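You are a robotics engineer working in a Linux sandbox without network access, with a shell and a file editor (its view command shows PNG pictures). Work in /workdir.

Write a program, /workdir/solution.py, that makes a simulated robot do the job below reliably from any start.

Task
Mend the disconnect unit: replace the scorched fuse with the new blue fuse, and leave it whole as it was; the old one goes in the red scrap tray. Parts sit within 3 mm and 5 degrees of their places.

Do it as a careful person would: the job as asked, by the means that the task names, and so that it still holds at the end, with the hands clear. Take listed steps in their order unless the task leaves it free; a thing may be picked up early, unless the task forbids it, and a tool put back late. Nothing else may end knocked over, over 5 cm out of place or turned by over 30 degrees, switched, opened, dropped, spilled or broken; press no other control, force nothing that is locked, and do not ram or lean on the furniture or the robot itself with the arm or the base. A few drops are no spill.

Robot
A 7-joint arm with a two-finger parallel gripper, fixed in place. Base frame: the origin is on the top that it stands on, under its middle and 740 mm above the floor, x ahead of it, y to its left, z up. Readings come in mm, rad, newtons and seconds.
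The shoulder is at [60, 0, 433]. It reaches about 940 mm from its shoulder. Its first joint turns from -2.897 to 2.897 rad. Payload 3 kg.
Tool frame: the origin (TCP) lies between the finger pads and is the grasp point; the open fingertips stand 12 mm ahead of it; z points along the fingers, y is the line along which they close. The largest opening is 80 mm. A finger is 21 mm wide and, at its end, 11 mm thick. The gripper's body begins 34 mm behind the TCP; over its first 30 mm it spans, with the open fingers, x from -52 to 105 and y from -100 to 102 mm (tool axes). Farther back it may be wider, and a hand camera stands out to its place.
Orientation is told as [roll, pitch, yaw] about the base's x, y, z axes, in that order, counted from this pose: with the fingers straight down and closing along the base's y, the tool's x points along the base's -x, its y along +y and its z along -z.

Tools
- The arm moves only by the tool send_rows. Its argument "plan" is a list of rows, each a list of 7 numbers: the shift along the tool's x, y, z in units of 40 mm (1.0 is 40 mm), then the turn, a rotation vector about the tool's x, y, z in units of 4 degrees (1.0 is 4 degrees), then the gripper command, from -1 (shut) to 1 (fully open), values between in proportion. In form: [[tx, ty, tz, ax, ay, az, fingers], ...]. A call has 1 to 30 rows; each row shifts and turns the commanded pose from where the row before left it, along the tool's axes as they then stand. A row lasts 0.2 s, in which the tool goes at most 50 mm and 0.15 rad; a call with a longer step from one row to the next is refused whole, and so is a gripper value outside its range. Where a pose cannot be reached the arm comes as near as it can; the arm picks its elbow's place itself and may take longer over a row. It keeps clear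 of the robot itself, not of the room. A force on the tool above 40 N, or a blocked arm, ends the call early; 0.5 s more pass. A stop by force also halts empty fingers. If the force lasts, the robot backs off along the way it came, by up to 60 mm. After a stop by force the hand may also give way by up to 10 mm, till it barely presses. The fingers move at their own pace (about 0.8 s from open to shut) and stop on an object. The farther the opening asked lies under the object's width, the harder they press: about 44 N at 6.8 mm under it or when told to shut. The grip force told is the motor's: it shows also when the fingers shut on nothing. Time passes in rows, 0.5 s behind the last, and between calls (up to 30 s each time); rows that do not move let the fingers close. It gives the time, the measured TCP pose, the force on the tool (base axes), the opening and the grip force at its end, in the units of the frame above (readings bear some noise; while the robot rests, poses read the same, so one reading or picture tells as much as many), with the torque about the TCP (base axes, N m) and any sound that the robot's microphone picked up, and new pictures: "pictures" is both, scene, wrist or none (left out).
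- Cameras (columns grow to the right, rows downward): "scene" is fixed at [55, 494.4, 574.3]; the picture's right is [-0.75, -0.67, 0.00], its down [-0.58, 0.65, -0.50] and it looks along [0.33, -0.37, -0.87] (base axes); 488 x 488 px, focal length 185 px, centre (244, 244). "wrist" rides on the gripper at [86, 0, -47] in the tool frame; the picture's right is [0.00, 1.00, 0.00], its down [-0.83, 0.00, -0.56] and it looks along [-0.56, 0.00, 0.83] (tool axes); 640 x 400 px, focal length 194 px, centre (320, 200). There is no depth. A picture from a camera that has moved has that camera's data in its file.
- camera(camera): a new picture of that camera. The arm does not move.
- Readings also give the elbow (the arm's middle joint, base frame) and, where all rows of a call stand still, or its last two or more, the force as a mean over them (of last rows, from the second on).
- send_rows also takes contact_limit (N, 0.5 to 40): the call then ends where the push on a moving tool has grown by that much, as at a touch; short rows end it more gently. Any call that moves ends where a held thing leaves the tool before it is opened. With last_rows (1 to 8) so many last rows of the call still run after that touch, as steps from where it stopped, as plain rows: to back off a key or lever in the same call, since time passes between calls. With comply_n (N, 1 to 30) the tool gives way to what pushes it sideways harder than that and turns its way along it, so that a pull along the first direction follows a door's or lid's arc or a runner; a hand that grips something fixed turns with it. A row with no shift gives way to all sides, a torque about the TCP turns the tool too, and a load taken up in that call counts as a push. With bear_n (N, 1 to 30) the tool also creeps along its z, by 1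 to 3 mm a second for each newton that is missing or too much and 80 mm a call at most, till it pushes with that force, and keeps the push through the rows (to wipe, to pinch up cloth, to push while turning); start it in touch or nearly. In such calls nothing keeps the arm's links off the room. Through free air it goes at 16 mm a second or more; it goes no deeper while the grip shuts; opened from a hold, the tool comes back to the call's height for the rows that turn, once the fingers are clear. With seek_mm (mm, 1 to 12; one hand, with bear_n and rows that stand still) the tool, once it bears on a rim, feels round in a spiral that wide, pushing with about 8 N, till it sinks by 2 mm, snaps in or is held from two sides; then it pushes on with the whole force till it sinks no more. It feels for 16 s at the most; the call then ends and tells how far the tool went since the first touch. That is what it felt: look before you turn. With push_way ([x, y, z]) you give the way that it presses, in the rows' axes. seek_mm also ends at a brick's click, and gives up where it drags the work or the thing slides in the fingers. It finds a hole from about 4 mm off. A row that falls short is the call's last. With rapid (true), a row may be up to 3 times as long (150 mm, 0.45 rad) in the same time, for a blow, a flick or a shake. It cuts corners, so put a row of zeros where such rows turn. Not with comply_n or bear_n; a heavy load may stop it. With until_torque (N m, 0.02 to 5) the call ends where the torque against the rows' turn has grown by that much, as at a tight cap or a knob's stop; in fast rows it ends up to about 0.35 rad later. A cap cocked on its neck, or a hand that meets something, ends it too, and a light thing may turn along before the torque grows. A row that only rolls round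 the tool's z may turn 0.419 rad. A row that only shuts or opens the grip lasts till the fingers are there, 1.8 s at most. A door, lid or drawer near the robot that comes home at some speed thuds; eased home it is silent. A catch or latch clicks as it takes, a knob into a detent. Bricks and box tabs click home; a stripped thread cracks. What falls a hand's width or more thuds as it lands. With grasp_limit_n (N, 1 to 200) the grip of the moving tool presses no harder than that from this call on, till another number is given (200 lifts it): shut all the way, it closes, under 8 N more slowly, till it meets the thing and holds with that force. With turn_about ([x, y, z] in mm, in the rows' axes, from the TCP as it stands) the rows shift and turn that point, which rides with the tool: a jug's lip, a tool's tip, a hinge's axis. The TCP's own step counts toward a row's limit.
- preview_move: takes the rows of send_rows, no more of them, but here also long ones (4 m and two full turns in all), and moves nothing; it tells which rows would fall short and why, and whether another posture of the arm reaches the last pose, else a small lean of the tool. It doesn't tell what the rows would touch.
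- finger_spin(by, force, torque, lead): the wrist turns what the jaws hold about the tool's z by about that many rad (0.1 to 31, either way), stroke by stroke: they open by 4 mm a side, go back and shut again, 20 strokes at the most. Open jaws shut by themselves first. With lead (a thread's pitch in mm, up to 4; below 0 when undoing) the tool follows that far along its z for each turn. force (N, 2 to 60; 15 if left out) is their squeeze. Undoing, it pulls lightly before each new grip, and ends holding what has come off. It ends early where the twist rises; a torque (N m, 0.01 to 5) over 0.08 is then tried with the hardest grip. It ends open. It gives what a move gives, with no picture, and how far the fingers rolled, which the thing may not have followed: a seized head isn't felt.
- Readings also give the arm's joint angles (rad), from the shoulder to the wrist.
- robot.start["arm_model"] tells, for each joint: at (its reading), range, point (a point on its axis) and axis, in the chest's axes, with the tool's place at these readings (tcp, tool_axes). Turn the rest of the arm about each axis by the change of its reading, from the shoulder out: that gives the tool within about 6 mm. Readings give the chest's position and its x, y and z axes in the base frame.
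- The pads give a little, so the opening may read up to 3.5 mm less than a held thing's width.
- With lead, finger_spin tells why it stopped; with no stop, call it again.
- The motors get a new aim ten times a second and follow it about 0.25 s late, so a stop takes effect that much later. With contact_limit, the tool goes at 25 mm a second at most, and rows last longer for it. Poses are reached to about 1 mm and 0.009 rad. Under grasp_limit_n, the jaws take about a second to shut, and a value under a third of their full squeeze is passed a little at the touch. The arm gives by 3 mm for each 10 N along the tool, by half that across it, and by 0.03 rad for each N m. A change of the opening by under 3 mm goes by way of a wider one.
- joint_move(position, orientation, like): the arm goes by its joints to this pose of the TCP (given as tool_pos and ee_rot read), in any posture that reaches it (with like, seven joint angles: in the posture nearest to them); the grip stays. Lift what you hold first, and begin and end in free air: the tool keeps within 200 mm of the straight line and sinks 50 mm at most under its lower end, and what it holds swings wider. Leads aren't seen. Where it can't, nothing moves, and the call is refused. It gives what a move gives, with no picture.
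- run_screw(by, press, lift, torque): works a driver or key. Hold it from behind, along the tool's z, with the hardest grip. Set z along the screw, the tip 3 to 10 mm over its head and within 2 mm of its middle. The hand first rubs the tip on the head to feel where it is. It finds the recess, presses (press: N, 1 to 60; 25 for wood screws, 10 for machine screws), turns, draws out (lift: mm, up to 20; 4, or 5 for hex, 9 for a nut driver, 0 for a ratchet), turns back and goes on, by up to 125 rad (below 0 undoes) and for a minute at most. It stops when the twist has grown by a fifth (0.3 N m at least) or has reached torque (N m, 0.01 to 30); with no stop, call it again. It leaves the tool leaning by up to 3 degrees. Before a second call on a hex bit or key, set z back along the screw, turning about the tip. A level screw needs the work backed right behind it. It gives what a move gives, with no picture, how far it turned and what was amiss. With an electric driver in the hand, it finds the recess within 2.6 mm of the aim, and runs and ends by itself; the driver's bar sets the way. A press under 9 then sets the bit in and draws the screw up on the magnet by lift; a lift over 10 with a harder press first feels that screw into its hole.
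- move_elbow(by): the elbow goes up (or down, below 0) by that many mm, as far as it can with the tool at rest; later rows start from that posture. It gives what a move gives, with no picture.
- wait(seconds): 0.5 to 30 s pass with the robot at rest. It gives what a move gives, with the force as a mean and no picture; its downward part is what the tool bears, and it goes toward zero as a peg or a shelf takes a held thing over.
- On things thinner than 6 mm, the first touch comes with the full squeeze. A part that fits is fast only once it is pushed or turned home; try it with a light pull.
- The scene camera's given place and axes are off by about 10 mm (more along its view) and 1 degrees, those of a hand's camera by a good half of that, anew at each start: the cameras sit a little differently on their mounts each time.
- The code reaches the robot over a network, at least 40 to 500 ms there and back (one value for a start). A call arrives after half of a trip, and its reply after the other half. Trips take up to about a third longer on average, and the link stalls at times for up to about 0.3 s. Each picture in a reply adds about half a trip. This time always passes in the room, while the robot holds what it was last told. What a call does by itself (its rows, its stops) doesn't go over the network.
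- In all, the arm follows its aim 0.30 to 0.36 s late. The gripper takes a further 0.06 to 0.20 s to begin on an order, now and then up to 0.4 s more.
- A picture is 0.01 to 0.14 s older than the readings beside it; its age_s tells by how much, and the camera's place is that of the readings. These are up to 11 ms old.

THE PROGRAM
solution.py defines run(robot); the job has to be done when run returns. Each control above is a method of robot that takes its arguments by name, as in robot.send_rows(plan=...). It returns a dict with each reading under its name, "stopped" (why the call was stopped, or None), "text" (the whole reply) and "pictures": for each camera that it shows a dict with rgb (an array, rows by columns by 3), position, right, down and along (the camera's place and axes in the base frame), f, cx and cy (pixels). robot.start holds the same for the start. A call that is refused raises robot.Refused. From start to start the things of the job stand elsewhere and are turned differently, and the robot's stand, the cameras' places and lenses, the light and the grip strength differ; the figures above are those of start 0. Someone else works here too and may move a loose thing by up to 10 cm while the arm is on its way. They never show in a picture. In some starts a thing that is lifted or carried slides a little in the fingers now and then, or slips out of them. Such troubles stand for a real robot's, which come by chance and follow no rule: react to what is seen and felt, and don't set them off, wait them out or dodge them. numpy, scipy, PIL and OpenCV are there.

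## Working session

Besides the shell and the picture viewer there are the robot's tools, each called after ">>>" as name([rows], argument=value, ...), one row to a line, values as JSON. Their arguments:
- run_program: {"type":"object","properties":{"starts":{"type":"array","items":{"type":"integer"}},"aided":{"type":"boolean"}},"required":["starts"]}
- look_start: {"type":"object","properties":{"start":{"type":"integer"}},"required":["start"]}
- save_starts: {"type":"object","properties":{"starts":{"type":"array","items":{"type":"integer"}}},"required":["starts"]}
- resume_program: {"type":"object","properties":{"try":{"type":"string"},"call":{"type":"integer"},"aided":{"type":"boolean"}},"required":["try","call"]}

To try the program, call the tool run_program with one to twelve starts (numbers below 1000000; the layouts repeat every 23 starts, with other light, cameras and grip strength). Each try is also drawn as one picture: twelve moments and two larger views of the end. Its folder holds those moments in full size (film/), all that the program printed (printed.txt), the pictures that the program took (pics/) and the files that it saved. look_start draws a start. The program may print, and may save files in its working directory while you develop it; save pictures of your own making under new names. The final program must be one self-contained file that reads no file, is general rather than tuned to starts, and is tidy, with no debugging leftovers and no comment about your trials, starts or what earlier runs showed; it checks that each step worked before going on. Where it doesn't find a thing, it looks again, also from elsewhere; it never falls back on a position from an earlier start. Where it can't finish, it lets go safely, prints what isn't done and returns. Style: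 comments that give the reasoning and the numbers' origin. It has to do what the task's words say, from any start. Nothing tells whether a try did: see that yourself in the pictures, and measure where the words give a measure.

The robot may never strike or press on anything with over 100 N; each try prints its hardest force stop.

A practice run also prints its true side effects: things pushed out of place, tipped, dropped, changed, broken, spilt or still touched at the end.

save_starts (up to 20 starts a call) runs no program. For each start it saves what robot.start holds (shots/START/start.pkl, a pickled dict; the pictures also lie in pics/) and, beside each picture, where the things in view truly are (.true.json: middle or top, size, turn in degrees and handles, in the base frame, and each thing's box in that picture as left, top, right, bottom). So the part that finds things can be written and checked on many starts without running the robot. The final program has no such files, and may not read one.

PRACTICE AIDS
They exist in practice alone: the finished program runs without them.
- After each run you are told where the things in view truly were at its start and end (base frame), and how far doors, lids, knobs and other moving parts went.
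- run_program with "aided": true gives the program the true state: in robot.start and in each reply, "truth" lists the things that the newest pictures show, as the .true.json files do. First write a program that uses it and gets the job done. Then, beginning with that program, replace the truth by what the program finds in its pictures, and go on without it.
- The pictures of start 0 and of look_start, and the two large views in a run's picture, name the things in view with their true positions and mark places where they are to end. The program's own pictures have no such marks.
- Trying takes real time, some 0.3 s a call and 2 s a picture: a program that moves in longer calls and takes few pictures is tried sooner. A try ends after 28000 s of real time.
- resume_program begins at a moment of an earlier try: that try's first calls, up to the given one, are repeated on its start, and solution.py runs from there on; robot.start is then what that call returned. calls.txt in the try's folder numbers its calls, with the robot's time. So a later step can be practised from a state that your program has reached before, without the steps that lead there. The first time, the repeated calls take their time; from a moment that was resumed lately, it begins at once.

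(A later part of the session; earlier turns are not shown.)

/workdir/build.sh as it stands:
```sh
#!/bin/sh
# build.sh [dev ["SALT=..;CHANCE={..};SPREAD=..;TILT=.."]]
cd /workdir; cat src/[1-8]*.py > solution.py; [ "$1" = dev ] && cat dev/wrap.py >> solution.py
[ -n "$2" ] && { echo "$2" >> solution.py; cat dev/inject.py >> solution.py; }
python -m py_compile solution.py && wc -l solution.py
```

```bash
cd /workdir; cat src/60_job.py
```

```text
# ----------------------------------------------------------------------- job

HIGH = 400.0        # tool height above everything on the table
CARRY = 70.0        # height of a carried part's underside, 20 mm over the housing
# Tool positions and turns in the unit's frame from which the table is seen.
SURVEY = ((0, -40, 320, 1.57), (200, 60, 320, 1.57), (40, 60, 320, 0))
CLOSE = ((0, 30, 140, 1.57), (0, 0, 170, 0))
# Where a fallen part lies, seen from the tool, in the three views that locate it.
ROUND = ((0, 0), (80, 65), (80, -65))
SLID = (0, 0.3, 8, 0, 0, 0)     # slack of a part that slides down between flat pads


def levelled(place, z):
    return flat(*place[:2, 3], z, heading(place))


def within(distance, spot):
    return lambda point: np.linalg.norm(point[:2] - spot[:2]) < distance


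class Job:
    def __init__(self, robot):
        self.arm = Arm(robot)
        self.bench = None
        self.held = None        # the part in the fingers,
        self.in_hand = None     # its pose in the tool frame,
        self.grasp = None       # and how it was taken
        self.missed = []        # tool poses at which a grasp failed
        self.nudges = itertools.cycle(((1.5, 0), (-1.5, 0), (0, 1.5), (0, -1.5), (3, 0), (-3, 0)))

    # ---- moving

    def move(self, *goals, **options):
        """A move that notices when the held part is gone."""
        arrived = self.arm.move(*goals, **options)
        if self.held and self.arm.width < 0.4 * width_of(self.grasp):
            part, self.held = self.held, None
            self.bench.lose(part, self.arm.tool @ self.in_hand)
            self.arm.fingers(width_of(self.grasp) + self.grasp.spare)
            raise Mishap(f"the {part.name} slipped out of the fingers")
        return arrived

    def room(self, aim):
        if self.held:       # a part may slide down by several mm on the way
            return self.bench.room(aim, self.arm.width, apply(flat(z=6) @ self.in_hand, self.held.points))
        return self.bench.room(aim, self.arm.opening)

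    def route(self, goal):
        """Up, across and down, at the least height that clears everything; None if none does."""
        now = self.arm.aim
        for z in np.arange(max(now.position[2], goal.position[2]), HIGH + 60, 12):
            start, end = now.at_height(z).eased(), goal.at_height(z).eased()
            if all(self.room(aim) > 10 for aim in self.arm.way(start, end, 30)):
                return [b for a, b in ((now, start), (start, end)) if apart(a.matrix, b.matrix) > 0.1
                        and apart(b.matrix, goal.matrix) > 0.1] + [goal]
        return None

    def travel(self, goal, **options):
        """Go by a free route.  A place where the arm is stopped all the same is shunned from then on."""
        stops = self.route(goal)
        if not stops:
            raise Trouble("there is no free way for the arm")
        if not self.move(*stops, pace=25 if self.held else 40, far=True, **options):
            self.bench.bumps.append(self.arm.position)
            self.arm.retreat()
            raise Mishap("the arm was stopped on its way")

    def look_from(self, stands):
        """A view from the first of these poses that is free, or else from here."""
        stand = next((aim for aim in stands if self.room(aim) > 15 and self.route(aim)), None)
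        if stand:
            self.travel(stand, settle=2, look=True)
        return self.arm.view()

    def back_out(self):
        """Away along the fingers, slowly while they are beside something."""
        start = self.arm.aim
        self.move(start.back(35).eased(), pace=8)
        self.move(start.back(LOOK).eased(), pace=25, settle=2, look=True)

    def above(self, frame, u, v, z, yaw):
        return Aim.within_stops(frame @ flat(u, v, z, yaw) @ pose(axes=FINGERS_DOWN)).eased()

    # ---- looking

    def is_gone(self, part, place, reach):
        return part.shape.is_gone(self.arm.view(), place, reach, self.bench.solids(skip=part))

    def find_unit(self):
        """Look out over the table, first the way that the arm points."""
        arm = self.arm
        ahead = polar(arm.position)[1]
        arm.fingers(OPEN)
        for swing in (0, -0.8, 0.8, -1.6, 1.6, -2.4):
            bearing = np.clip(ahead + swing, -1.8, 1.8)     # further round stands the camera's pole
            arm.move(arm.aim.at_height(HIGH), Aim(around(350, bearing, HIGH), bearing), far=True, settle=2, look=True)
            if self.calibrate():
                return
            arm.mount, arm.gains = np.zeros(6), np.ones(3)
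        raise Trouble("the disconnect unit is nowhere to be seen")

    def calibrate(self):
        """Balance the colours on the lid's grey, and fit its pose and the camera's mount
        together, to views from far and near and with the hand turned.  Each view is
        first fitted by itself, since the earlier ones cannot yet foretell it."""
        arm, views, lid = self.arm, [], None
        z = LID.seat[2, 3]
        for stand in (None,) + SURVEY + CLOSE:
            if stand and not arm.move(self.above(levelled(lid, 0), *stand), far=True, settle=2, look=True):
                return False
            view = arm.view()
            where = within(120, lid[:3, 3]) if stand else lambda point: 200 < polar(point)[0] < 850
            found, merit = LID.shape.find([view], z, where, (10, 10, 10, 0.02, 0.02, 0.1))
            if merit < 0.6:
                return False
            if not stand:
                arm.gains = LID_GREY / view.colour_at(apply(found, filling(box(100, 50, (10, 10)), 8)))
            views.append(view)
            lid = LID.shape.fit(views, lid if stand else levelled(found, z), LEVEL, (2, 2, 1.5),
                                (6, 6, 8, 0.012, 0.012, 0.012), found)
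        if LID.shape.support(views, lid) < 0.7:
            return False
        self.bench = Bench(levelled(lid, 0))
        self.bench.update(views[1:1 + len(SURVEY)], (TRAY, NEW_FUSE) + SPARES)
        self.bench.chart(views[1:1 + len(SURVEY)])
        return True

    def survey(self, shift=0):
        """Look at the whole table again."""
        bench = self.bench
        views = [self.look_from(self.above(bench.unit, u + aside, v, z, yaw) for aside in (shift, 0, 60, -60))
                 for u, v, z, yaw in reversed(SURVEY)]
        bench.update(views, {TRAY, NEW_FUSE, LID, PLUG, *SPARES} - bench.seated - bench.fallen - {self.held})
        bench.chart(views)
        return views

    def search(self, part):
        """Make sure that a part's place is known.  A missing one is looked for wherever
        its paint shows, the nearest to its last place first, and then from other sides."""
        bench = self.bench
        for shift, side in ((0, 0), (-100, np.pi / 2), (100, -np.pi / 2), (0, np.pi)):
            if part in bench.places:
                return
            views = self.survey(shift)
            last = apply(bench.last.get(part, bench.unit), part.middle)
            # The last place itself comes after the paint that is within 140 mm of it.
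            spots = sorted([last, *filter(bench.is_vacant, part.shape.spots(views))],
                           key=lambda spot: 140 if spot is last else np.linalg.norm((spot - last)[:2]))
            for spot in spots[:4]:
                if part not in bench.places and part is not TRAY and not self.held:
                    self.locate(part, spot, side)
            bench.chart(views)
        if part not in bench.places:
            raise Trouble(f"the {part.name} is nowhere to be seen")

    def locate(self, part, spot, side):
        """Find how a part lies near a spot, from three close views."""
        bench = self.bench
        frames = [flat(*spot[:2], np.clip(spot[2], 20, 70), heading(bench.unit) + side + yaw)
                  for yaw in (0, np.pi / 2, -np.pi / 2, np.pi)]
        views = [self.look_from(self.above(frame, ahead, aside, z, 0) for z in range(125, 350, 30) for frame in frames)
                 for ahead, aside in ROUND]
        near = within(140, spot)
        place = part.find_fallen(views, lambda point: near(point) and bench.is_vacant(point))
        if place is not None:
            bench.record(part, place)

    def sight(self, part):
        """Find a part in the present view, near where it should be."""
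        believed = self.bench.forget(part)
        place, merit, near = None, 0, within(130, apply(believed, part.shape.anchor))
        if lean_of(believed) < 0.01:
            place, merit = part.shape.find([self.arm.view()], believed[2, 3],
                                           lambda point: near(point) and self.bench.is_vacant(point + UP * 8))
        if merit < (0.3 if part is TRAY else 0.5):
            # One view can only confirm a part that is half hidden or does not stand upright.
            if self.is_gone(part, believed, 3):
                return False
            place = believed
        self.bench.record(part, place)
        return True

    def held_as_usual(self):
        """Upright, by the proper grip and deep enough for pressing it home."""
        off = inverse(self.held.usual_hold) @ self.in_hand
        return angle_between(off, np.eye(4)) < 0.06 and abs(off[0, 3]) < 18 and off[2, 3] > -13

    def check_hold(self):
        """Measure how far the part has slid down.  False if it has moved in some other way."""
        if not self.held_as_usual():
            return False
        shape, view = self.held.shape, self.arm.view()
        places = [shape.fit([view], view.tool @ self.in_hand @ flat(z=-slid), SLID, (6, 3, 2)) for slid in (0, 4, 8, 12)]
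        supports = [shape.support([view], place, 1.5) for place in places]
        if max(supports) > 0.5:
            self.in_hand[2, 3] = (inverse(view.tool) @ places[np.argmax(supports)])[2, 3]
        return max(supports) > 0.5 and self.held_as_usual()

    # ---- taking

    def grasp_for(self, part):
        for grasp in grasps(self.bench, part, self.bench.places[part]):
            if all(apart(aim_of(grasp).matrix, tool) > 3 for tool in self.missed) and has_room(self.bench, part, grasp):
                self.arm.opening = width_of(grasp) + grasp.spare
                return grasp
        raise Trouble(f"there is no room for the fingers at the {part.name}")

    def approach(self, part):
        """Hover just over the part with open fingers.  Someone may have moved a
        loose one, so it is sighted again until it stays where the grasp was planned."""
        bench = self.bench
        loose = part not in bench.seated
        for _ in range(8):
            self.search(part)
            planned = bench.places[part]
            self.travel(aim_of(self.grasp_for(part)).back(LOOK).eased(), settle=2, look=loose)
            if loose and not (self.sight(part) and apart(planned, bench.places[part]) < 10):
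                continue
            planned, grasp = bench.places[part], self.grasp_for(part)
            if apart(aim_of(grasp).back(LOOK).eased().matrix, self.arm.aim.matrix) > 20:
                continue
            # The fingertips stop about 8 mm over the part.
            if not self.move(aim_of(grasp).back(28).eased(), pace=15, settle=2, look=loose):
                self.back_out()
                self.survey()
                raise Mishap(f"the hand met something over the {part.name}")
            if not (loose and self.is_gone(part, planned, 5)):
                return grasp
        raise Trouble(f"the {part.name} can't be located")

    def take(self, part):
        """Grip a part and draw it straight up, slowly while clips may hold it."""
        arm, bench = self.arm, self.bench
        grasp = self.grasp = self.approach(part)
        aim = aim_of(grasp)
        # The back of a finger may meet something on the last bit; 8 mm of bite will do.
        arrived = (self.move(arm.trimmed(aim), pace=3, contact_limit=8, settle=1)
                   or np.linalg.norm(arm.position - aim.position) < grasp.bite - 8)
        if arrived:
            arm.fingers(0)
        place = bench.forget(part)
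        # The pads give by up to 1 mm; 4 mm tell a fuse's side from its top.
        if not arrived or abs(arm.width + 0.5 - width_of(grasp)) > (5 if part is OLD_FUSE else 2.5) or arm.width < 2:
            bench.lose(part, place)
            self.missed.append(aim.matrix)
            arm.fingers(width_of(grasp) + grasp.spare)
            self.back_out()
            raise Mishap(f"the fingers missed the {part.name}")
        # The pads turn the part square to themselves and centre it.
        held = squared(inverse(arm.tool) @ place, grasp.axis, np.array([0, 1, 0]), grasp.block.mean(0))
        held[1, 3] -= apply(held, grasp.block.mean(0))[1]
        self.held, self.in_hand = part, held @ flat(yaw=np.pi * (part is not LID and held[1, 1] < -0.9))
        # Clips let go at up to 20 N.
        if not self.move(arm.aim.shifted(UP * (part.entry + 6)), pace=2, contact_limit=32):
            bench.lose(part, self.release())
            raise Mishap(f"the {part.name} does not come off")
        rise = max(CARRY - part.underside(arm.tool @ self.in_hand), 10)
        self.move(arm.aim.shifted(UP * rise).eased(), pace=12, settle=2, look=True)
        self.check_hold()

    # ---- putting down

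    def release(self):
        """Let go, and give the pose in which the part was left."""
        self.arm.relax()
        place, opening, self.held = self.arm.tool @ self.in_hand, self.release_opening(), None
        self.arm.fingers(opening)
        self.back_out()
        return place

    def release_opening(self):
        return width_of(self.grasp) + min(self.grasp.spare, 10 if self.held is OLD_FUSE else 18)

    def set_down(self, aim):
        """Lower the part to an aim and let go.  None, with the part lifted again,
        if it stands on something before; a slide in the fingers accounts for 12 mm."""
        if self.move(aim.shifted(UP * 20), pace=12, contact_limit=6):
            self.move(aim.shifted(-UP * 4), pace=2, contact_limit=3)
        if self.arm.position[2] < aim.position[2] + 12:
            return self.release()
        self.move(aim.shifted(UP * CARRY).eased(), pace=10)
        return None

    def park(self):
        """Put the held part on the table, leaving room for the lid and round the blue fuse."""
        part, bench, keep_free = self.held, self.bench, []
        if NEW_FUSE in bench.places:
            keep_free.append((bench.places[NEW_FUSE], box(45, 45, 50)))
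        if LID in bench.seated:
            keep_free.append((plan_parking(bench, LID, LID.usual_hold, 32, keep_free)[1], box(120, 70, 50)))
        for _ in range(3):
            aim, lying = plan_parking(bench, part, self.in_hand, self.release_opening(), keep_free)
            self.travel(aim.shifted(UP * CARRY).eased(), settle=2)
            left = self.set_down(aim)
            if left is None:
                keep_free.append((lying, box(30, 30, 50)))
                self.survey()
                continue
            bench.places[part] = part.at_rest(left)
            if lean_of(left) > 0.2 or not self.sight(part):
                bench.lose(part, left)
            return
        raise Trouble(f"the {part.name} can't be put down")

    def scrap(self):
        """Lay the held fuse in the tray, which someone may have moved."""
        bench = self.bench
        for _ in range(6):
            self.search(TRAY)
            planned = bench.places[TRAY]
            aim = plan_scrapping(bench, self.in_hand, self.release_opening())
            self.travel(aim.back(140).eased(), settle=2, look=True)
            if not (self.sight(TRAY) and apart(planned, bench.places[TRAY]) < 10):
                continue
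            self.travel(aim.shifted(UP * CARRY).eased())
            left = self.set_down(aim)
            if left is not None:
                floor = bench.places[TRAY][2, 3] + 4
                bench.places[OLD_FUSE] = flat(z=floor) @ OLD_FUSE.at_rest(left)
                if not self.sight(OLD_FUSE):
                    bench.lose(OLD_FUSE, left)
                return
            bench.forget(TRAY)
        raise Trouble("the scorched fuse can't be laid in the tray")

    def press(self, aim):
        """Push the held part down till it snaps in.  Clips take up to 15 N; only
        a part that is all but home gets up to 24 N.  The hand follows where the
        seat pushes it aside, by two thirds of what the arm gives."""
        arm = self.arm
        unloaded = arm.force
        self.move(arm.trimmed(aim).shifted(-UP * 2), pace=1.5, contact_limit=7)
        self.move(settle=3)
        for _ in range(20):
            short, (*aside, push) = arm.position[2] - aim.position[2], arm.force - unloaded
            if "snap" in arm.sounds or push > (24 if short < 3.5 else 15):
                break
            self.move(arm.aim.shifted(np.r_[0.1 * np.array(aside), -1.2]), settle=3)
        return "snap" in arm.sounds

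    def seat(self):
        """Press the held part into its seat; if it stands on the rim, try just
        beside.  A part that is held badly is parked, to be gripped anew."""
        part, arm, bench = self.held, self.arm, self.bench
        home = bench.unit @ part.seat

        def aim_for(place, above=0.0):
            return Aim.within_stops(flat(z=above) @ place @ inverse(self.in_hand))

        if not self.held_as_usual():
            return self.park()
        self.travel(aim_for(home, max(CARRY - home[2, 3], 30)), settle=2)
        arm.sounds = ""
        for attempt in range(3):
            target = home @ flat(*next(self.nudges) if attempt else ())
            self.move(aim_for(target, part.entry + 12), pace=6, settle=2, look=True, contact_limit=8)
            if not self.check_hold():
                break
            self.move(arm.trimmed(aim_for(target, part.entry + 4)), pace=3, settle=4, contact_limit=8)
            if self.press(aim_for(target)):
                self.release()
                if self.is_gone(part, home, 2.5):
                    bench.lose(part, home)
                    raise Mishap(f"the {part.name} is not in its seat")
                bench.places[part] = home
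                bench.seated.add(part)
                return
        self.move(aim_for(home, max(CARRY - home[2, 3], 30)), pace=6)
        self.park()

    # ---- the steps

    def shift(self, part, put, done):
        """Take a part and put it somewhere until it is seen to be there."""
        for _ in range(6):
            if self.held:
                self.park()
            self.search(part)
            if done(part):
                return
            self.take(part)
            put()
        raise Trouble(f"the {part.name} can't be got to its place")

    def persist(self, step, *arguments):
        """Do a step, beginning again after each mishap.  Where there seems to be
        no way on, the table may have changed, so it is surveyed first."""
        patience, stuck = 12, False
        while True:
            try:
                if stuck and self.bench:
                    self.bench.bumps.clear()
                    self.survey()
                return step(*arguments)
            except (Mishap, Trouble) as trouble:
                stuck = isinstance(trouble, Trouble)
                patience -= 5 if stuck else 1
                if patience <= 0:
                    raise
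                print(f"{str(trouble).capitalize()}; trying again.")

    def is_parked(self, part):
        """Upright on the table."""
        return self.bench.places[part][2, 3] < 1 and lean_of(self.bench.places[part]) < 0.01

    def is_scrapped(self, part):
        """Inside the tray's walls, and not standing over them by much."""
        self.search(TRAY)
        points = apply(inverse(self.bench.places[TRAY]) @ self.bench.places[part], part.points)
        return (np.abs(points).max(0) < (82, 52, 48)).all()

    def is_seated(self, part):
        return part in self.bench.seated

    def withdraw(self):
        """Put down whatever is still held, and take the hand clear."""
        arm = self.arm
        try:
            if self.held:
                self.park()
        except (Trouble, Mishap):
            if self.held:
                arm.move(arm.aim.at_height(15), pace=5, contact_limit=4)
                self.release()
        arm.move(arm.aim.at_height(max(arm.aim.position[2], 250)).eased())


def run(robot):
    job = Job(robot)
    steps = [("find the unit", job.find_unit),
             ("find the blue fuse", job.search, NEW_FUSE),
             ("pull the service plug", job.shift, PLUG, job.park, job.is_parked),
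             ("take the lid off", job.shift, LID, job.park, job.is_parked),
             ("scrap the scorched fuse", job.shift, OLD_FUSE, job.scrap, job.is_scrapped),
             ("fit the blue fuse", job.shift, NEW_FUSE, job.seat, job.is_seated),
             ("put the lid back", job.shift, LID, job.seat, job.is_seated),
             ("put the service plug back", job.shift, PLUG, job.seat, job.is_seated)]
    try:
        while steps:
            job.persist(*steps[0][1:])
            steps.pop(0)
    except (Trouble, Mishap, robot.Refused) as trouble:
        print(f"Stopped: {trouble}.  Not done: {'; '.join(step[0] for step in steps)}.")
    job.withdraw()
```

```bash
cd /workdir; cat dev/wrap.py dev/inject.py dev/stat.py dev/v.py dev/benches.py; ls runs | tail -20
```

```text
# ===== development wrapper =====
import pickle as _pk, traceback as _tb, time as _tm
_LOG=open('log.txt','w'); _TRUTH={}; _ST=dict(n=0,calls=0,ind=0,job=None,t=0)
np.set_printoptions(precision=2,suppress=True,linewidth=220)
def _log(*a): print('%6.1f c%-3d'%(_ST['t'],_ST['calls']),' '*_ST['ind'],*a,file=_LOG,flush=True)
_NAMES={'lid':'grey lid','service plug':'orange service plug','scrap tray':'red scrap tray'}
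def _d(a,b):
    d=inverse(a)@b; return np.r_[d[:3,3],Rotation.from_matrix(d[:3,:3]).as_rotvec(degrees=True)].round(1)
def _err(part,place):
    t=_TRUTH.get(_NAMES.get(part.name,part.name))
    if t is None or place is None: return ''
    mid=apply(place,part.middle); e=(np.array(t['centre'])-mid)@place[:3,:3]
    return f"truth-est {e.round(1)} yaw {((t['yaw']-np.degrees(heading(place))+90)%180-90):.1f}"+(f" tilt {t['tilt']} vs {np.degrees(lean_of(place)):.0f}" if t['tilt'] or lean_of(place)>0.02 else '')
def _intool(j):
    t=_TRUTH.get(_NAMES.get(j.held.name,j.held.name))
    return t and (apply(inverse(j.arm.tool),t['centre']).round(1),t['tilt'])
_read=Arm.read
def _r(self,reply):
    _read(self,reply); _ST['t']=reply['time']
    if reply is not self.robot.start: _ST['calls']+=1
    if reply.get('pictures') and 'truth' in reply: _TRUTH.clear(); _TRUTH.update({t['name']:t for t in reply['truth']})
    ex=[l for l in reply['text'].splitlines() if l.startswith('heard') or 'out of reach' in l]
    if reply['stopped'] or ex: _log('!',reply['stopped'] and reply['stopped'][:110],ex,'F',self.force,'w',self.width,'z',self.position[2])
Arm.read=_r
_view=Arm.view
def _v(self):
    v=_view(self); j=_ST['job']
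    if _ST.get('seen')==_ST['calls']: return v
    _ST['n']+=1; _ST['seen']=_ST['calls']
    pic=dict(self.reply['pictures']['wrist']); 
    _pk.dump(dict(pic=pic,tool=self.tool,width=self.width,truth=list(_TRUTH.values()),mount=self.mount,gains=self.gains,held=j.held and j.held.name,in_hand=j.in_hand,unit=j.bench and j.bench.unit,
      places=j.bench and {p.name:m for p,m in j.bench.places.items()}),open('v%03d.pkl'%_ST['n'],'wb'))
    _log('view',_ST['n'],'drift %.2f'%self.drift(),'miss',_d(self.aim.matrix,self.tool)); return v
Arm.view=_v
def _trace(cls,name,after=None):
    f=getattr(cls,name)
    def g(self,*a,**k):
        _log(name,*[x.name for x in a if isinstance(x,Part)]); _ST['ind']+=2
        try:
            pre=getattr(self,'in_hand',None); pre=None if pre is None else pre.copy(); r=f(self,*a,**k)
            if after: _log('->',*after(self,r,pre,*a))
            return r
        except (Mishap,Trouble) as e: _log('EXC',repr(e)); raise
        finally: _ST['ind']-=2
    setattr(cls,name,g)
def _pl(j): return [f"\n            {p.name} {_d(j.bench.unit,m)[[0,1,2,5]]} {_err(p,m)}" for p,m in j.bench.places.items() if p not in j.bench.seated] if j.bench else []
_trace(Job,'calibrate',lambda j,r,pre:[r,j.arm.mount[:3],np.degrees(j.arm.mount[3:]),j.bench and _err(LID,j.bench.places[LID])]+_pl(j))
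_trace(Job,'survey',lambda j,r,pre,*a:_pl(j))
_trace(Job,'sight',lambda j,r,pre,p:[r,r and _d(j.bench.unit,j.bench.places[p]),_err(p,j.bench.places.get(p))])
_trace(Job,'check_hold',lambda j,r,pre:[r,'hold',_d(j.held.usual_hold,j.in_hand),_err(j.held,j.arm.tool@j.in_hand),'w',j.arm.width,'T',_intool(j)])
_trace(Job,'press',lambda j,r,pre,aim,*a:[r,'short',(j.arm.position-aim.position).round(1),'F',j.arm.force])
_trace(Job,'set_down',lambda j,r,pre,aim:[r is not None,_d(j.bench.unit,aim.matrix@pose(axes=FINGERS_DOWN)),'lean %.0f'%np.degrees(np.linalg.norm(aim.tilt)),r is not None and 'left at %.0f'%np.degrees(lean_of(r))])
_trace(Job,'locate',lambda j,r,pre,p,spot,side:['at',apply(inverse(j.bench.unit),spot).round(),p in j.bench.places and _d(j.bench.unit,j.bench.places[p]),_err(p,j.bench.places.get(p))])
_trace(Job,'approach',lambda j,r,pre,p:['cost %.0f'%r.cost,'w',width_of(r),'spare',r.spare,'roll',r.roll,'tool in part',_d(j.bench.places[p],r.tool@pose(axes=FINGERS_DOWN))])
for _n in 'take','park','scrap','seat','release','withdraw': _trace(Job,_n)
_ig=Shape.is_gone
def _g(self,view,place,reach,solids):
    m=self.edges(view,place,reach); r=_ig(self,view,place,reach,solids); _log('gone' if r else 'there',len(m[0]),'of',m[3]); return r
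Shape.is_gone=_g
_ff=Shape.find_fallen
def _f(self,*a):
    r=_ff(self,*a); _log('find_fallen support %.2f'%r[1]); return r
Shape.find_fallen=_f
_re=Arm.straighten
def _e(self):
    t=self.drift(); q=np.array(self.reply['joint angles']); t0=_ST['t']; r=_re(self)
    if t>0.35: _log('straighten %.2f -> %.2f'%(t,self.drift()),r,'%.1fs'%(_ST['t']-t0),q,_d(self.aim.matrix,self.tool))
    return r
Arm.straighten=_e
_init=Job.__init__
def _i(self,robot): _ST['job']=self; _init(self,robot)
Job.__init__=_i
_run=run
def run(robot):
    t=_tm.time(); c=_tm.process_time()
    try: _run(robot)
    except Exception: _log(_tb.format_exc()); raise
    _log('end; real %.0f cpu %.0f'%(_tm.time()-t,_tm.process_time()-c))

# ===== injected drops =====
_take=Job.take; _INJ=dict(rng=None,n=0)
def _t(self,part):
    if _INJ['rng'] is None:
        _INJ['rng']=np.random.default_rng(int(abs(self.arm.robot.start['tool_pos'][0])*10+abs(self.arm.robot.start['ft_force'][0])*1000)+SALT); _INJ['done']=set()
    rng=_INJ['rng']; was=part in self.bench.seated; key=(part,was)
    _take(self,part)
    if key in _INJ['done'] or not (was or _ST.get('put')=='seat'): return
    _INJ['done'].add(key)
    if rng.random()>CHANCE.get(part.name,0): return
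    arm=self.arm; way=rng.uniform(0,6.28); a=arm.aim
    off=np.r_[rng.normal(0,SPREAD*(0.3 if part is LID else 1),2),0]
    tilt=turn(UP*way)@(rng.uniform(0,0.1 if part is LID else TILT),0,0)
    goal=Aim(a.position+off+UP*rng.uniform(-5,15),a.yaw+rng.normal(0,0.05 if part is LID else 0.15),tilt)
    for k in range(20):
        if self.room(goal)>-4 and self.bench.room(goal,60)>6 and goal.back(45).reachable(): break
        goal=goal.shifted(UP*2)._replace(tilt=goal.tilt*0.8)
    _log('INJECT',part.name,off,np.degrees(goal.tilt),goal.position[2]); self.move(goal,pace=20,settle=1)
    w=arm.width; arm.opening=w+14; arm.follow([],settle=5); arm.move(arm.aim.back(45).eased(),pace=20); arm.opening=0; arm.follow([],settle=4); self.move(settle=1)
Job.take=_t
_shift=Job.shift
def _s(self,part,put,done): _ST['put']='seat' if done.__name__=='is_seated' else 'x'; return _shift(self,part,put,done)
Job.shift=_s
# compact digest of dev logs: stat.py RUNPREFIX
import sys,glob,re
for run in sorted(glob.glob(f'/workdir/runs/{sys.argv[1]}_*'),key=lambda r:int(r.split('start')[-1])):
    out=[]; cur="-"; T=[]
    def flush():
        if len(T)>1:
            xs=[t[0] for t in T]; zs=[t[1] for t in T]
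            if max(xs)-min(xs)>1.9 or max(zs)-min(zs)>1.9: out.append(f'slide {cur}: '+' '.join(f'({x:.0f},{z:.0f},{t})' for x,z,t in T))
        T.clear()
    for l in open(run+'/log.txt'):
        m=re.search(r'c\d+ +take (.*)',l)
        if m: flush(); cur=m.group(1)
        m=re.search(r"T \(array\(\[ *(\S+), +(\S+), +(\S+) *\]\), (\d+)",l)
        if m: T.append((float(m.group(1)),float(m.group(3)),int(m.group(4))))
        if 'left the tool' in l: out.append(f'DROP {cur} at '+l[:12]+l[l.rindex('w '):].strip())
        elif 'passed its limit' in l or 'out of reach' in l: out.append('STOP '+l[:12]+cur)
        elif 'EXC' in l and (not out or l.split('EXC')[1].strip()[:60] not in out[-1]): out.append(l[:12]+l.split('EXC')[1].strip()[:60])
        elif 'INJECT' in l or 'blocked' in l or ('left at' in l and 'lean 0 ' not in l and 'lean 1 ' not in l) or 'find_fallen' in l or '-> at' in l or ('-> cost' in l and 'cost 0 ' not in l and 'cost 1 ' not in l and 'cost 2 ' not in l and 'cost 3 ' not in l): out.append(l[:12]+re.sub(' +',' ',l[12:].strip())[:150])
        elif '-> False' in l: out.append(l[:12]+cur+l.split('->')[1].rstrip()[:70])
    flush(); print(run[-11:],l.strip()[:50]); [print('    ',o) for o in out]
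# helpers for v###.pkl views of dev runs
import pickle,glob,sys,os,numpy as np,cv2
exec(''.join(open(f).read() for f in sorted(glob.glob('/workdir/src/[1-8]*.py'))))
np.set_printoptions(precision=2,suppress=True,linewidth=200)
class A: pass
PARTS={p.name:p for p in (LID,PLUG,TRAY,NEW_FUSE,OLD_FUSE)+SPARES}
NAMES={'lid':'grey lid','service plug':'orange service plug','scrap tray':'red scrap tray'}
def lv(path):
    d=pickle.load(open(path,'rb')); a=A(); a.tool,a.width,a.mount=d['tool'],d['width'],d['mount']; a.gains=d.get('gains',np.ones(3))
    v=View(a,d['pic']); v.d=d; v.path=path; return v
def L(run,n): return lv(f'/workdir/runs/{run}/v{n:03d}.pkl')
def tr(v,part):
    for t in v.d['truth']:
        if t['name']==NAMES.get(part.name,part.name): return t
def dd(a,b):
    d=inverse(a)@b; return np.r_[d[:3,3],Rotation.from_matrix(d[:3,:3]).as_rotvec(degrees=True)].round(1)
def crop(v,box=(220,130,420,330),s=3,over=()):
    x0,y0,x1,y1=box
    im=cv2.resize(v.rgb.astype(np.uint8)[y0:y1,x0:x1],None,fx=s,fy=s,interpolation=cv2.INTER_CUBIC)
    for shape,place,col in over:
        idx=shape.outline(v,place)
        for p in (v.pixels(apply(place,shape.points[idx]))-(x0,y0))*s: cv2.circle(im,(int(p[0]),int(p[1])),1,col,-1)
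    return im
def mont(ims,cols,out='/workdir/my/a.png',labels=None):
    h=max(i.shape[0] for i in ims); w=max(i.shape[1] for i in ims); rows=-(-len(ims)//cols)
    M=np.zeros((rows*h,cols*w,3),np.uint8)
    for k,i in enumerate(ims):
        i=np.ascontiguousarray(i)
        if labels: cv2.putText(i,str(labels[k]),(3,14),0,0.45,(255,255,0),1)
        M[k//cols*h:k//cols*h+i.shape[0],k%cols*w:k%cols*w+i.shape[1]]=i
    cv2.imwrite(out,M[...,::-1])
def wire(im,v,place,blocks,box_,s,col):
    for b in blocks:
        c=corners(b); px=(v.pixels(apply(place,c))-np.array(box_[:2]))*s
        for i in range(8):
            for j in range(i):
                if (c[i]!=c[j]).sum()==1: cv2.line(im,tuple(px[i].round().astype(int).tolist()),tuple(px[j].round().astype(int).tolist()),col,1)
exec(open('/workdir/dev/v.py').read())
def runs_of(layout):
    return [r.split('/')[-1] for r in sorted(glob.glob('/workdir/runs/*_start*')) if int(r.split('start')[-1])%23==layout and os.path.exists(r+'/v012.pkl') and '013'<=r.split('/')[-1] and r.split('/')[-1][:3] not in ('018','019','020','021','022','025','026','027')]
def latest(s): return [r for r in runs_of(s%23) if s<23 or r.endswith(f'start{s}')][-1]
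def bench_of(run):
    n=next(k for k in range(1,30) if L(run,k).d['unit'] is not None)
    v7=L(run,n); views=[L(run,k) for k in (n-5,n-4,n-3)]
    for v in views: v.arm.mount=v7.arm.mount
    b=Bench(v7.d['unit']); b.places={PARTS[k]:m for k,m in v7.d['places'].items()}
    if PLUG not in b.places: b.places[PLUG]=b.unit@PLUG.seat
    b.chart(views); return b,views
028_start41
029_start24
029_start28
029_start35
029_start41
030_start28
031_start28
032_start28
033_start28
033_start35
033_start42
033_start43
033_start44
033_start45
033_start46
033_start47
033_start49
033_start50
033_start51
033_start58
```

```bash
cd /workdir; cp -r src /tmp/src_v5; ./build.sh dev
```

```text
1572 solution.py
```

>>> run_program(starts=[35,58,28,47,48,52,53,54,55,56,57,59], aided=true)

```text
start 35: the program ran to its end; ended at 332 s after 110 calls; force stops 0; side effects: none; picture: runs/034_start35/film.png
truly, at the start (base frame, mm): blue fuse middle [448.0, 408.0, 15.0], turned -97.0 degrees; grey lid middle [431.0, 247.0, 61.0], turned 45.0 degrees; orange service plug middle [499.0, 279.0, 63.0], turned 45.0 degrees; red scrap tray top [274.0, 298.0, 4.0], turned 36.0 degrees
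truly, at the end (base frame, mm): grey lid middle [431.0, 247.0, 61.0], turned 45.0 degrees; orange service plug middle [499.0, 279.0, 63.0], turned 45.0 degrees; scorched fuse middle [273.0, 299.0, 19.0], turned 37.0 degrees; red scrap tray top [274.0, 298.0, 4.0], turned 36.0 degrees; yellow fuse middle [636.0, 382.0, 15.0], turned 45.0 degrees; green fuse middle [523.0, 495.0, 15.0], turned 45.0 degrees; red scrap tray middle [274.0, 298.0, 18.0], turned 36.0 degrees; leaflet middle [247.0, 600.0, 133.0], turned 57.0 degrees

start 58: the program ran to its end; ended at 368 s after 115 calls; force stops 0; side effects: none; picture: runs/034_start58/film.png
truly, at the start (base frame, mm): blue fuse middle [448.0, 408.0, 15.0], turned -97.0 degrees; grey lid middle [431.0, 247.0, 61.0], turned 45.0 degrees; orange service plug middle [499.0, 279.0, 63.0], turned 45.0 degrees; red scrap tray top [274.0, 298.0, 4.0], turned 36.0 degrees; leaflet middle [247.0, 600.0, 133.0], turned 57.0 degrees; red scrap tray middle [274.0, 298.0, 18.0], turned 36.0 degrees; green fuse middle [523.0, 495.0, 15.0], turned 45.0 degrees
truly, at the end (base frame, mm): grey lid middle [431.0, 247.0, 61.0], turned 45.0 degrees; orange service plug middle [499.0, 279.0, 63.0], turned 45.0 degrees; scorched fuse middle [275.0, 297.0, 19.0], turned 37.0 degrees; red scrap tray top [274.0, 298.0, 4.0], turned 36.0 degrees; yellow fuse middle [636.0, 382.0, 15.0], turned 45.0 degrees; green fuse middle [523.0, 495.0, 15.0], turned 45.0 degrees; red scrap tray middle [274.0, 298.0, 18.0], turned 36.0 degrees; leaflet middle [247.0, 600.0, 133.0], turned 57.0 degrees

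start 28: the program ran to its end; ended at 606 s after 179 calls; force stops 0; side effects: none; picture: runs/034_start28/film.png
truly, at the start (base frame, mm): blue fuse middle [329.0, 545.0, 15.0], turned -66.0 degrees; grey lid middle [361.0, 318.0, 61.0], turned 45.0 degrees; orange service plug middle [428.0, 350.0, 63.0], turned 45.0 degrees; red scrap tray top [240.0, 432.0, 4.0], turned 39.0 degrees; leaflet middle [117.0, 614.0, 133.0], turned 34.0 degrees; red scrap tray middle [240.0, 432.0, 18.0], turned 39.0 degrees; green fuse middle [453.0, 566.0, 15.0], turned 45.0 degrees; yellow fuse middle [566.0, 453.0, 15.0], turned 45.0 degrees
truly, at the end (base frame, mm): blue fuse middle [332.0, 290.0, 31.0], turned -135.0 degrees; grey lid middle [-25.0, 302.0, 17.0], turned 1.0 degrees; orange service plug middle [483.0, 484.0, 23.0], turned 45.0 degrees; scorched fuse middle [240.0, 430.0, 19.0], turned 39.0 degrees; red scrap tray top [240.0, 432.0, 4.0], turned 39.0 degrees; leaflet middle [117.0, 614.0, 133.0], turned 34.0 degrees; red scrap tray middle [240.0, 432.0, 18.0], turned 39.0 degrees
The service plug slipped out of the fingers; trying again.
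The arm was stopped on its way; trying again.
The arm was stopped on its way; trying again.
The arm was stopped on its way; trying again.
The arm was stopped on its way; trying again.
The arm was stopped on its way; trying again.
The arm was stopped on its way; trying again.
The arm was stopped on its way; trying again.
The arm was stopped on its way; trying again.
The arm was stopped on its way; trying again.
The arm was stopped on its way; trying again.
The arm was stopped on its way; trying again.
Stopped: the arm was stopped on its way.  Not done: put the lid back; put the service plug back.

start 47: the program ran to its end; ended at 359 s after 129 calls; force stops 0; side effects: none; picture: runs/034_start47/film.png
truly, at the start (base frame, mm): blue fuse middle [374.0, 443.0, 15.0], turned -98.0 degrees; grey lid middle [431.0, 247.0, 61.0], turned 45.0 degrees; orange service plug middle [499.0, 279.0, 63.0], turned 45.0 degrees; red scrap tray top [244.0, 239.0, 4.0], turned 46.0 degrees; red scrap tray middle [244.0, 239.0, 18.0], turned 46.0 degrees; yellow fuse middle [636.0, 382.0, 15.0], turned 45.0 degrees
truly, at the end (base frame, mm): grey lid middle [431.0, 247.0, 61.0], turned 45.0 degrees; orange service plug middle [499.0, 279.0, 63.0], turned 45.0 degrees; scorched fuse middle [244.0, 238.0, 19.0], turned -135.0 degrees; red scrap tray top [244.0, 239.0, 4.0], turned 46.0 degrees; yellow fuse middle [636.0, 382.0, 15.0], turned 45.0 degrees; green fuse middle [523.0, 495.0, 15.0], turned 45.0 degrees; red scrap tray middle [244.0, 239.0, 18.0], turned 46.0 degrees

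start 48: the program ran to its end; ended at 333 s after 118 calls; force stops 0; side effects: none; picture: runs/034_start48/film.png
truly, at the start (base frame, mm): blue fuse middle [586.0, 445.0, 15.0], turned 47.0 degrees; grey lid middle [431.0, 247.0, 61.0], turned 45.0 degrees; orange service plug middle [499.0, 279.0, 63.0], turned 45.0 degrees; red scrap tray top [296.0, 340.0, 4.0], turned 25.0 degrees; leaflet middle [113.0, 448.0, 133.0], turned 44.0 degrees; red scrap tray middle [296.0, 340.0, 18.0], turned 25.0 degrees
truly, at the end (base frame, mm): grey lid middle [431.0, 247.0, 61.0], turned 45.0 degrees; orange service plug middle [499.0, 279.0, 63.0], turned 45.0 degrees; scorched fuse middle [296.0, 339.0, 19.0], turned 25.0 degrees; red scrap tray top [296.0, 340.0, 4.0], turned 25.0 degrees; yellow fuse middle [636.0, 382.0, 15.0], turned 45.0 degrees; green fuse middle [523.0, 495.0, 15.0], turned 45.0 degrees; red scrap tray middle [296.0, 340.0, 18.0], turned 25.0 degrees; leaflet middle [113.0, 448.0, 133.0], turned 44.0 degrees

start 52: the program ran to its end; ended at 365 s after 133 calls; force stops 0; side effects: none; picture: runs/034_start52/film.png
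truly, at the start (base frame, mm): blue fuse middle [372.0, 359.0, 15.0], turned -41.0 degrees; grey lid middle [431.0, 177.0, 61.0], turned 45.0 degrees; orange service plug middle [499.0, 208.0, 63.0], turned 45.0 degrees; red scrap tray top [229.0, 182.0, 4.0], turned 33.0 degrees; leaflet middle [107.0, 479.0, 133.0], turned 46.0 degrees; red scrap tray middle [229.0, 182.0, 18.0], turned 33.0 degrees; green fuse middle [523.0, 424.0, 15.0], turned 45.0 degrees; yellow fuse middle [636.0, 311.0, 15.0], turned 45.0 degrees
truly, at the end (base frame, mm): grey lid middle [431.0, 177.0, 61.0], turned 45.0 degrees; orange service plug middle [499.0, 208.0, 63.0], turned 45.0 degrees; scorched fuse middle [240.0, 187.0, 19.0], turned -147.0 degrees; red scrap tray top [229.0, 182.0, 4.0], turned 33.0 degrees; yellow fuse middle [636.0, 311.0, 15.0], turned 45.0 degrees; green fuse middle [523.0, 424.0, 15.0], turned 45.0 degrees; red scrap tray middle [229.0, 182.0, 18.0], turned 33.0 degrees

start 53: the program ran to its end; ended at 374 s after 139 calls; force stops 0; side effects: none; picture: runs/034_start53/film.png
truly, at the start (base frame, mm): blue fuse middle [399.0, 371.0, 15.0], turned -23.0 degrees; grey lid middle [467.0, 212.0, 61.0], turned 45.0 degrees; orange service plug middle [534.0, 244.0, 63.0], turned 45.0 degrees; red scrap tray top [270.0, 241.0, 4.0], turned 42.0 degrees; green fuse middle [559.0, 460.0, 15.0], turned 45.0 degrees; red scrap tray middle [270.0, 241.0, 18.0], turned 42.0 degrees; yellow fuse middle [672.0, 346.0, 15.0], turned 45.0 degrees; leaflet middle [238.0, 538.0, 133.0], turned 30.0 degrees
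truly, at the end (base frame, mm): grey lid middle [467.0, 212.0, 61.0], turned 45.0 degrees; orange service plug middle [534.0, 244.0, 63.0], turned 45.0 degrees; scorched fuse middle [269.0, 239.0, 19.0], turned 42.0 degrees; red scrap tray top [270.0, 241.0, 4.0], turned 42.0 degrees; yellow fuse middle [672.0, 346.0, 15.0], turned 45.0 degrees; green fuse middle [559.0, 460.0, 15.0], turned 45.0 degrees; red scrap tray middle [270.0, 241.0, 18.0], turned 42.0 degrees; leaflet middle [238.0, 538.0, 133.0], turned 30.0 degrees

start 54: the program ran to its end; ended at 362 s after 139 calls; force stops 0; side effects: none; picture: runs/034_start54/film.png
truly, at the start (base frame, mm): blue fuse middle [481.0, 389.0, 15.0], turned -53.0 degrees; grey lid middle [502.0, 177.0, 61.0], turned 45.0 degrees; orange service plug middle [569.0, 208.0, 63.0], turned 45.0 degrees; red scrap tray top [332.0, 297.0, 4.0], turned 34.0 degrees
truly, at the end (base frame, mm): grey lid middle [502.0, 177.0, 61.0], turned 45.0 degrees; orange service plug middle [569.0, 208.0, 63.0], turned 45.0 degrees; scorched fuse middle [331.0, 297.0, 19.0], turned 34.0 degrees; red scrap tray top [332.0, 297.0, 4.0], turned 34.0 degrees; yellow fuse middle [707.0, 311.0, 15.0], turned 45.0 degrees; green fuse middle [594.0, 424.0, 15.0], turned 45.0 degrees; red scrap tray middle [332.0, 297.0, 18.0], turned 34.0 degrees

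start 55: the program ran to its end; ended at 340 s after 122 calls; force stops 0; side effects: none; picture: runs/034_start55/film.png
truly, at the start (base frame, mm): blue fuse middle [334.0, 585.0, 15.0], turned 73.0 degrees; grey lid middle [230.0, 480.0, 61.0], turned 90.0 degrees; orange service plug middle [255.0, 550.0, 63.0], turned 90.0 degrees; red scrap tray top [61.0, 430.0, 4.0], turned 87.0 degrees; leaflet middle [-118.0, 591.0, 133.0], turned 92.0 degrees; red scrap tray middle [61.0, 430.0, 18.0], turned 87.0 degrees
truly, at the end (base frame, mm): grey lid middle [230.0, 480.0, 61.0], turned 90.0 degrees; orange service plug middle [255.0, 550.0, 63.0], turned 90.0 degrees; scorched fuse middle [61.0, 430.0, 19.0], turned 87.0 degrees; red scrap tray top [61.0, 430.0, 4.0], turned 87.0 degrees; yellow fuse middle [280.0, 720.0, 15.0], turned 90.0 degrees; green fuse middle [120.0, 720.0, 15.0], turned 90.0 degrees; red scrap tray middle [61.0, 430.0, 18.0], turned 87.0 degrees; leaflet middle [-118.0, 591.0, 133.0], turned 92.0 degrees

start 56: the program ran to its end; ended at 346 s after 114 calls; force stops 0; side effects: none; picture: runs/034_start56/film.png
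truly, at the start (base frame, mm): blue fuse middle [261.0, 636.0, 15.0], turned -167.0 degrees; grey lid middle [180.0, 480.0, 61.0], turned 90.0 degrees; orange service plug middle [205.0, 550.0, 63.0], turned 90.0 degrees; red scrap tray top [41.0, 416.0, 4.0], turned 84.0 degrees
truly, at the end (base frame, mm): grey lid middle [180.0, 480.0, 61.0], turned 90.0 degrees; orange service plug middle [205.0, 550.0, 63.0], turned 90.0 degrees; scorched fuse middle [42.0, 416.0, 19.0], turned 83.0 degrees; red scrap tray top [41.0, 416.0, 4.0], turned 84.0 degrees; yellow fuse middle [230.0, 720.0, 15.0], turned 90.0 degrees; green fuse middle [70.0, 720.0, 15.0], turned 90.0 degrees; red scrap tray middle [41.0, 416.0, 18.0], turned 84.0 degrees; leaflet middle [-157.0, 438.0, 133.0], turned 92.0 degrees

start 57: the program ran to its end; ended at 540 s after 170 calls; force stops 0; side effects: none; picture: runs/034_start57/film.png
truly, at the start (base frame, mm): blue fuse middle [447.0, 230.0, 15.0], turned 169.0 degrees; grey lid middle [467.0, 71.0, 61.0], turned 45.0 degrees; orange service plug middle [534.0, 102.0, 63.0], turned 45.0 degrees; red scrap tray top [269.0, 117.0, 4.0], turned 29.0 degrees
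truly, at the end (base frame, mm): grey lid middle [467.0, 71.0, 61.0], turned 45.0 degrees; orange service plug middle [534.0, 102.0, 63.0], turned 45.0 degrees; scorched fuse middle [279.0, 122.0, 19.0], turned 29.0 degrees; red scrap tray top [269.0, 117.0, 4.0], turned 29.0 degrees; yellow fuse middle [672.0, 205.0, 15.0], turned 45.0 degrees; green fuse middle [559.0, 318.0, 15.0], turned 45.0 degrees; red scrap tray middle [269.0, 117.0, 18.0], turned 29.0 degrees
The fingers missed the lid; trying again.

start 59: the program ran to its end; ended at 346 s after 138 calls; force stops 0; side effects: none; picture: runs/034_start59/film.png
truly, at the start (base frame, mm): blue fuse middle [599.0, 42.0, 15.0], turned -83.0 degrees; grey lid middle [537.0, 141.0, 61.0], turned 45.0 degrees; orange service plug middle [605.0, 173.0, 63.0], turned 45.0 degrees; red scrap tray top [392.0, 234.0, 4.0], turned 66.0 degrees; leaflet middle [343.0, 460.0, 133.0], turned 46.0 degrees; red scrap tray middle [392.0, 234.0, 18.0], turned 66.0 degrees
truly, at the end (base frame, mm): grey lid middle [537.0, 141.0, 61.0], turned 45.0 degrees; orange service plug middle [605.0, 173.0, 63.0], turned 45.0 degrees; scorched fuse middle [391.0, 235.0, 19.0], turned 66.0 degrees; red scrap tray top [392.0, 234.0, 4.0], turned 66.0 degrees; yellow fuse middle [743.0, 276.0, 15.0], turned 45.0 degrees; green fuse middle [629.0, 389.0, 15.0], turned 45.0 degrees; red scrap tray middle [392.0, 234.0, 18.0], turned 66.0 degrees; leaflet middle [343.0, 460.0, 133.0], turned 46.0 degrees
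```

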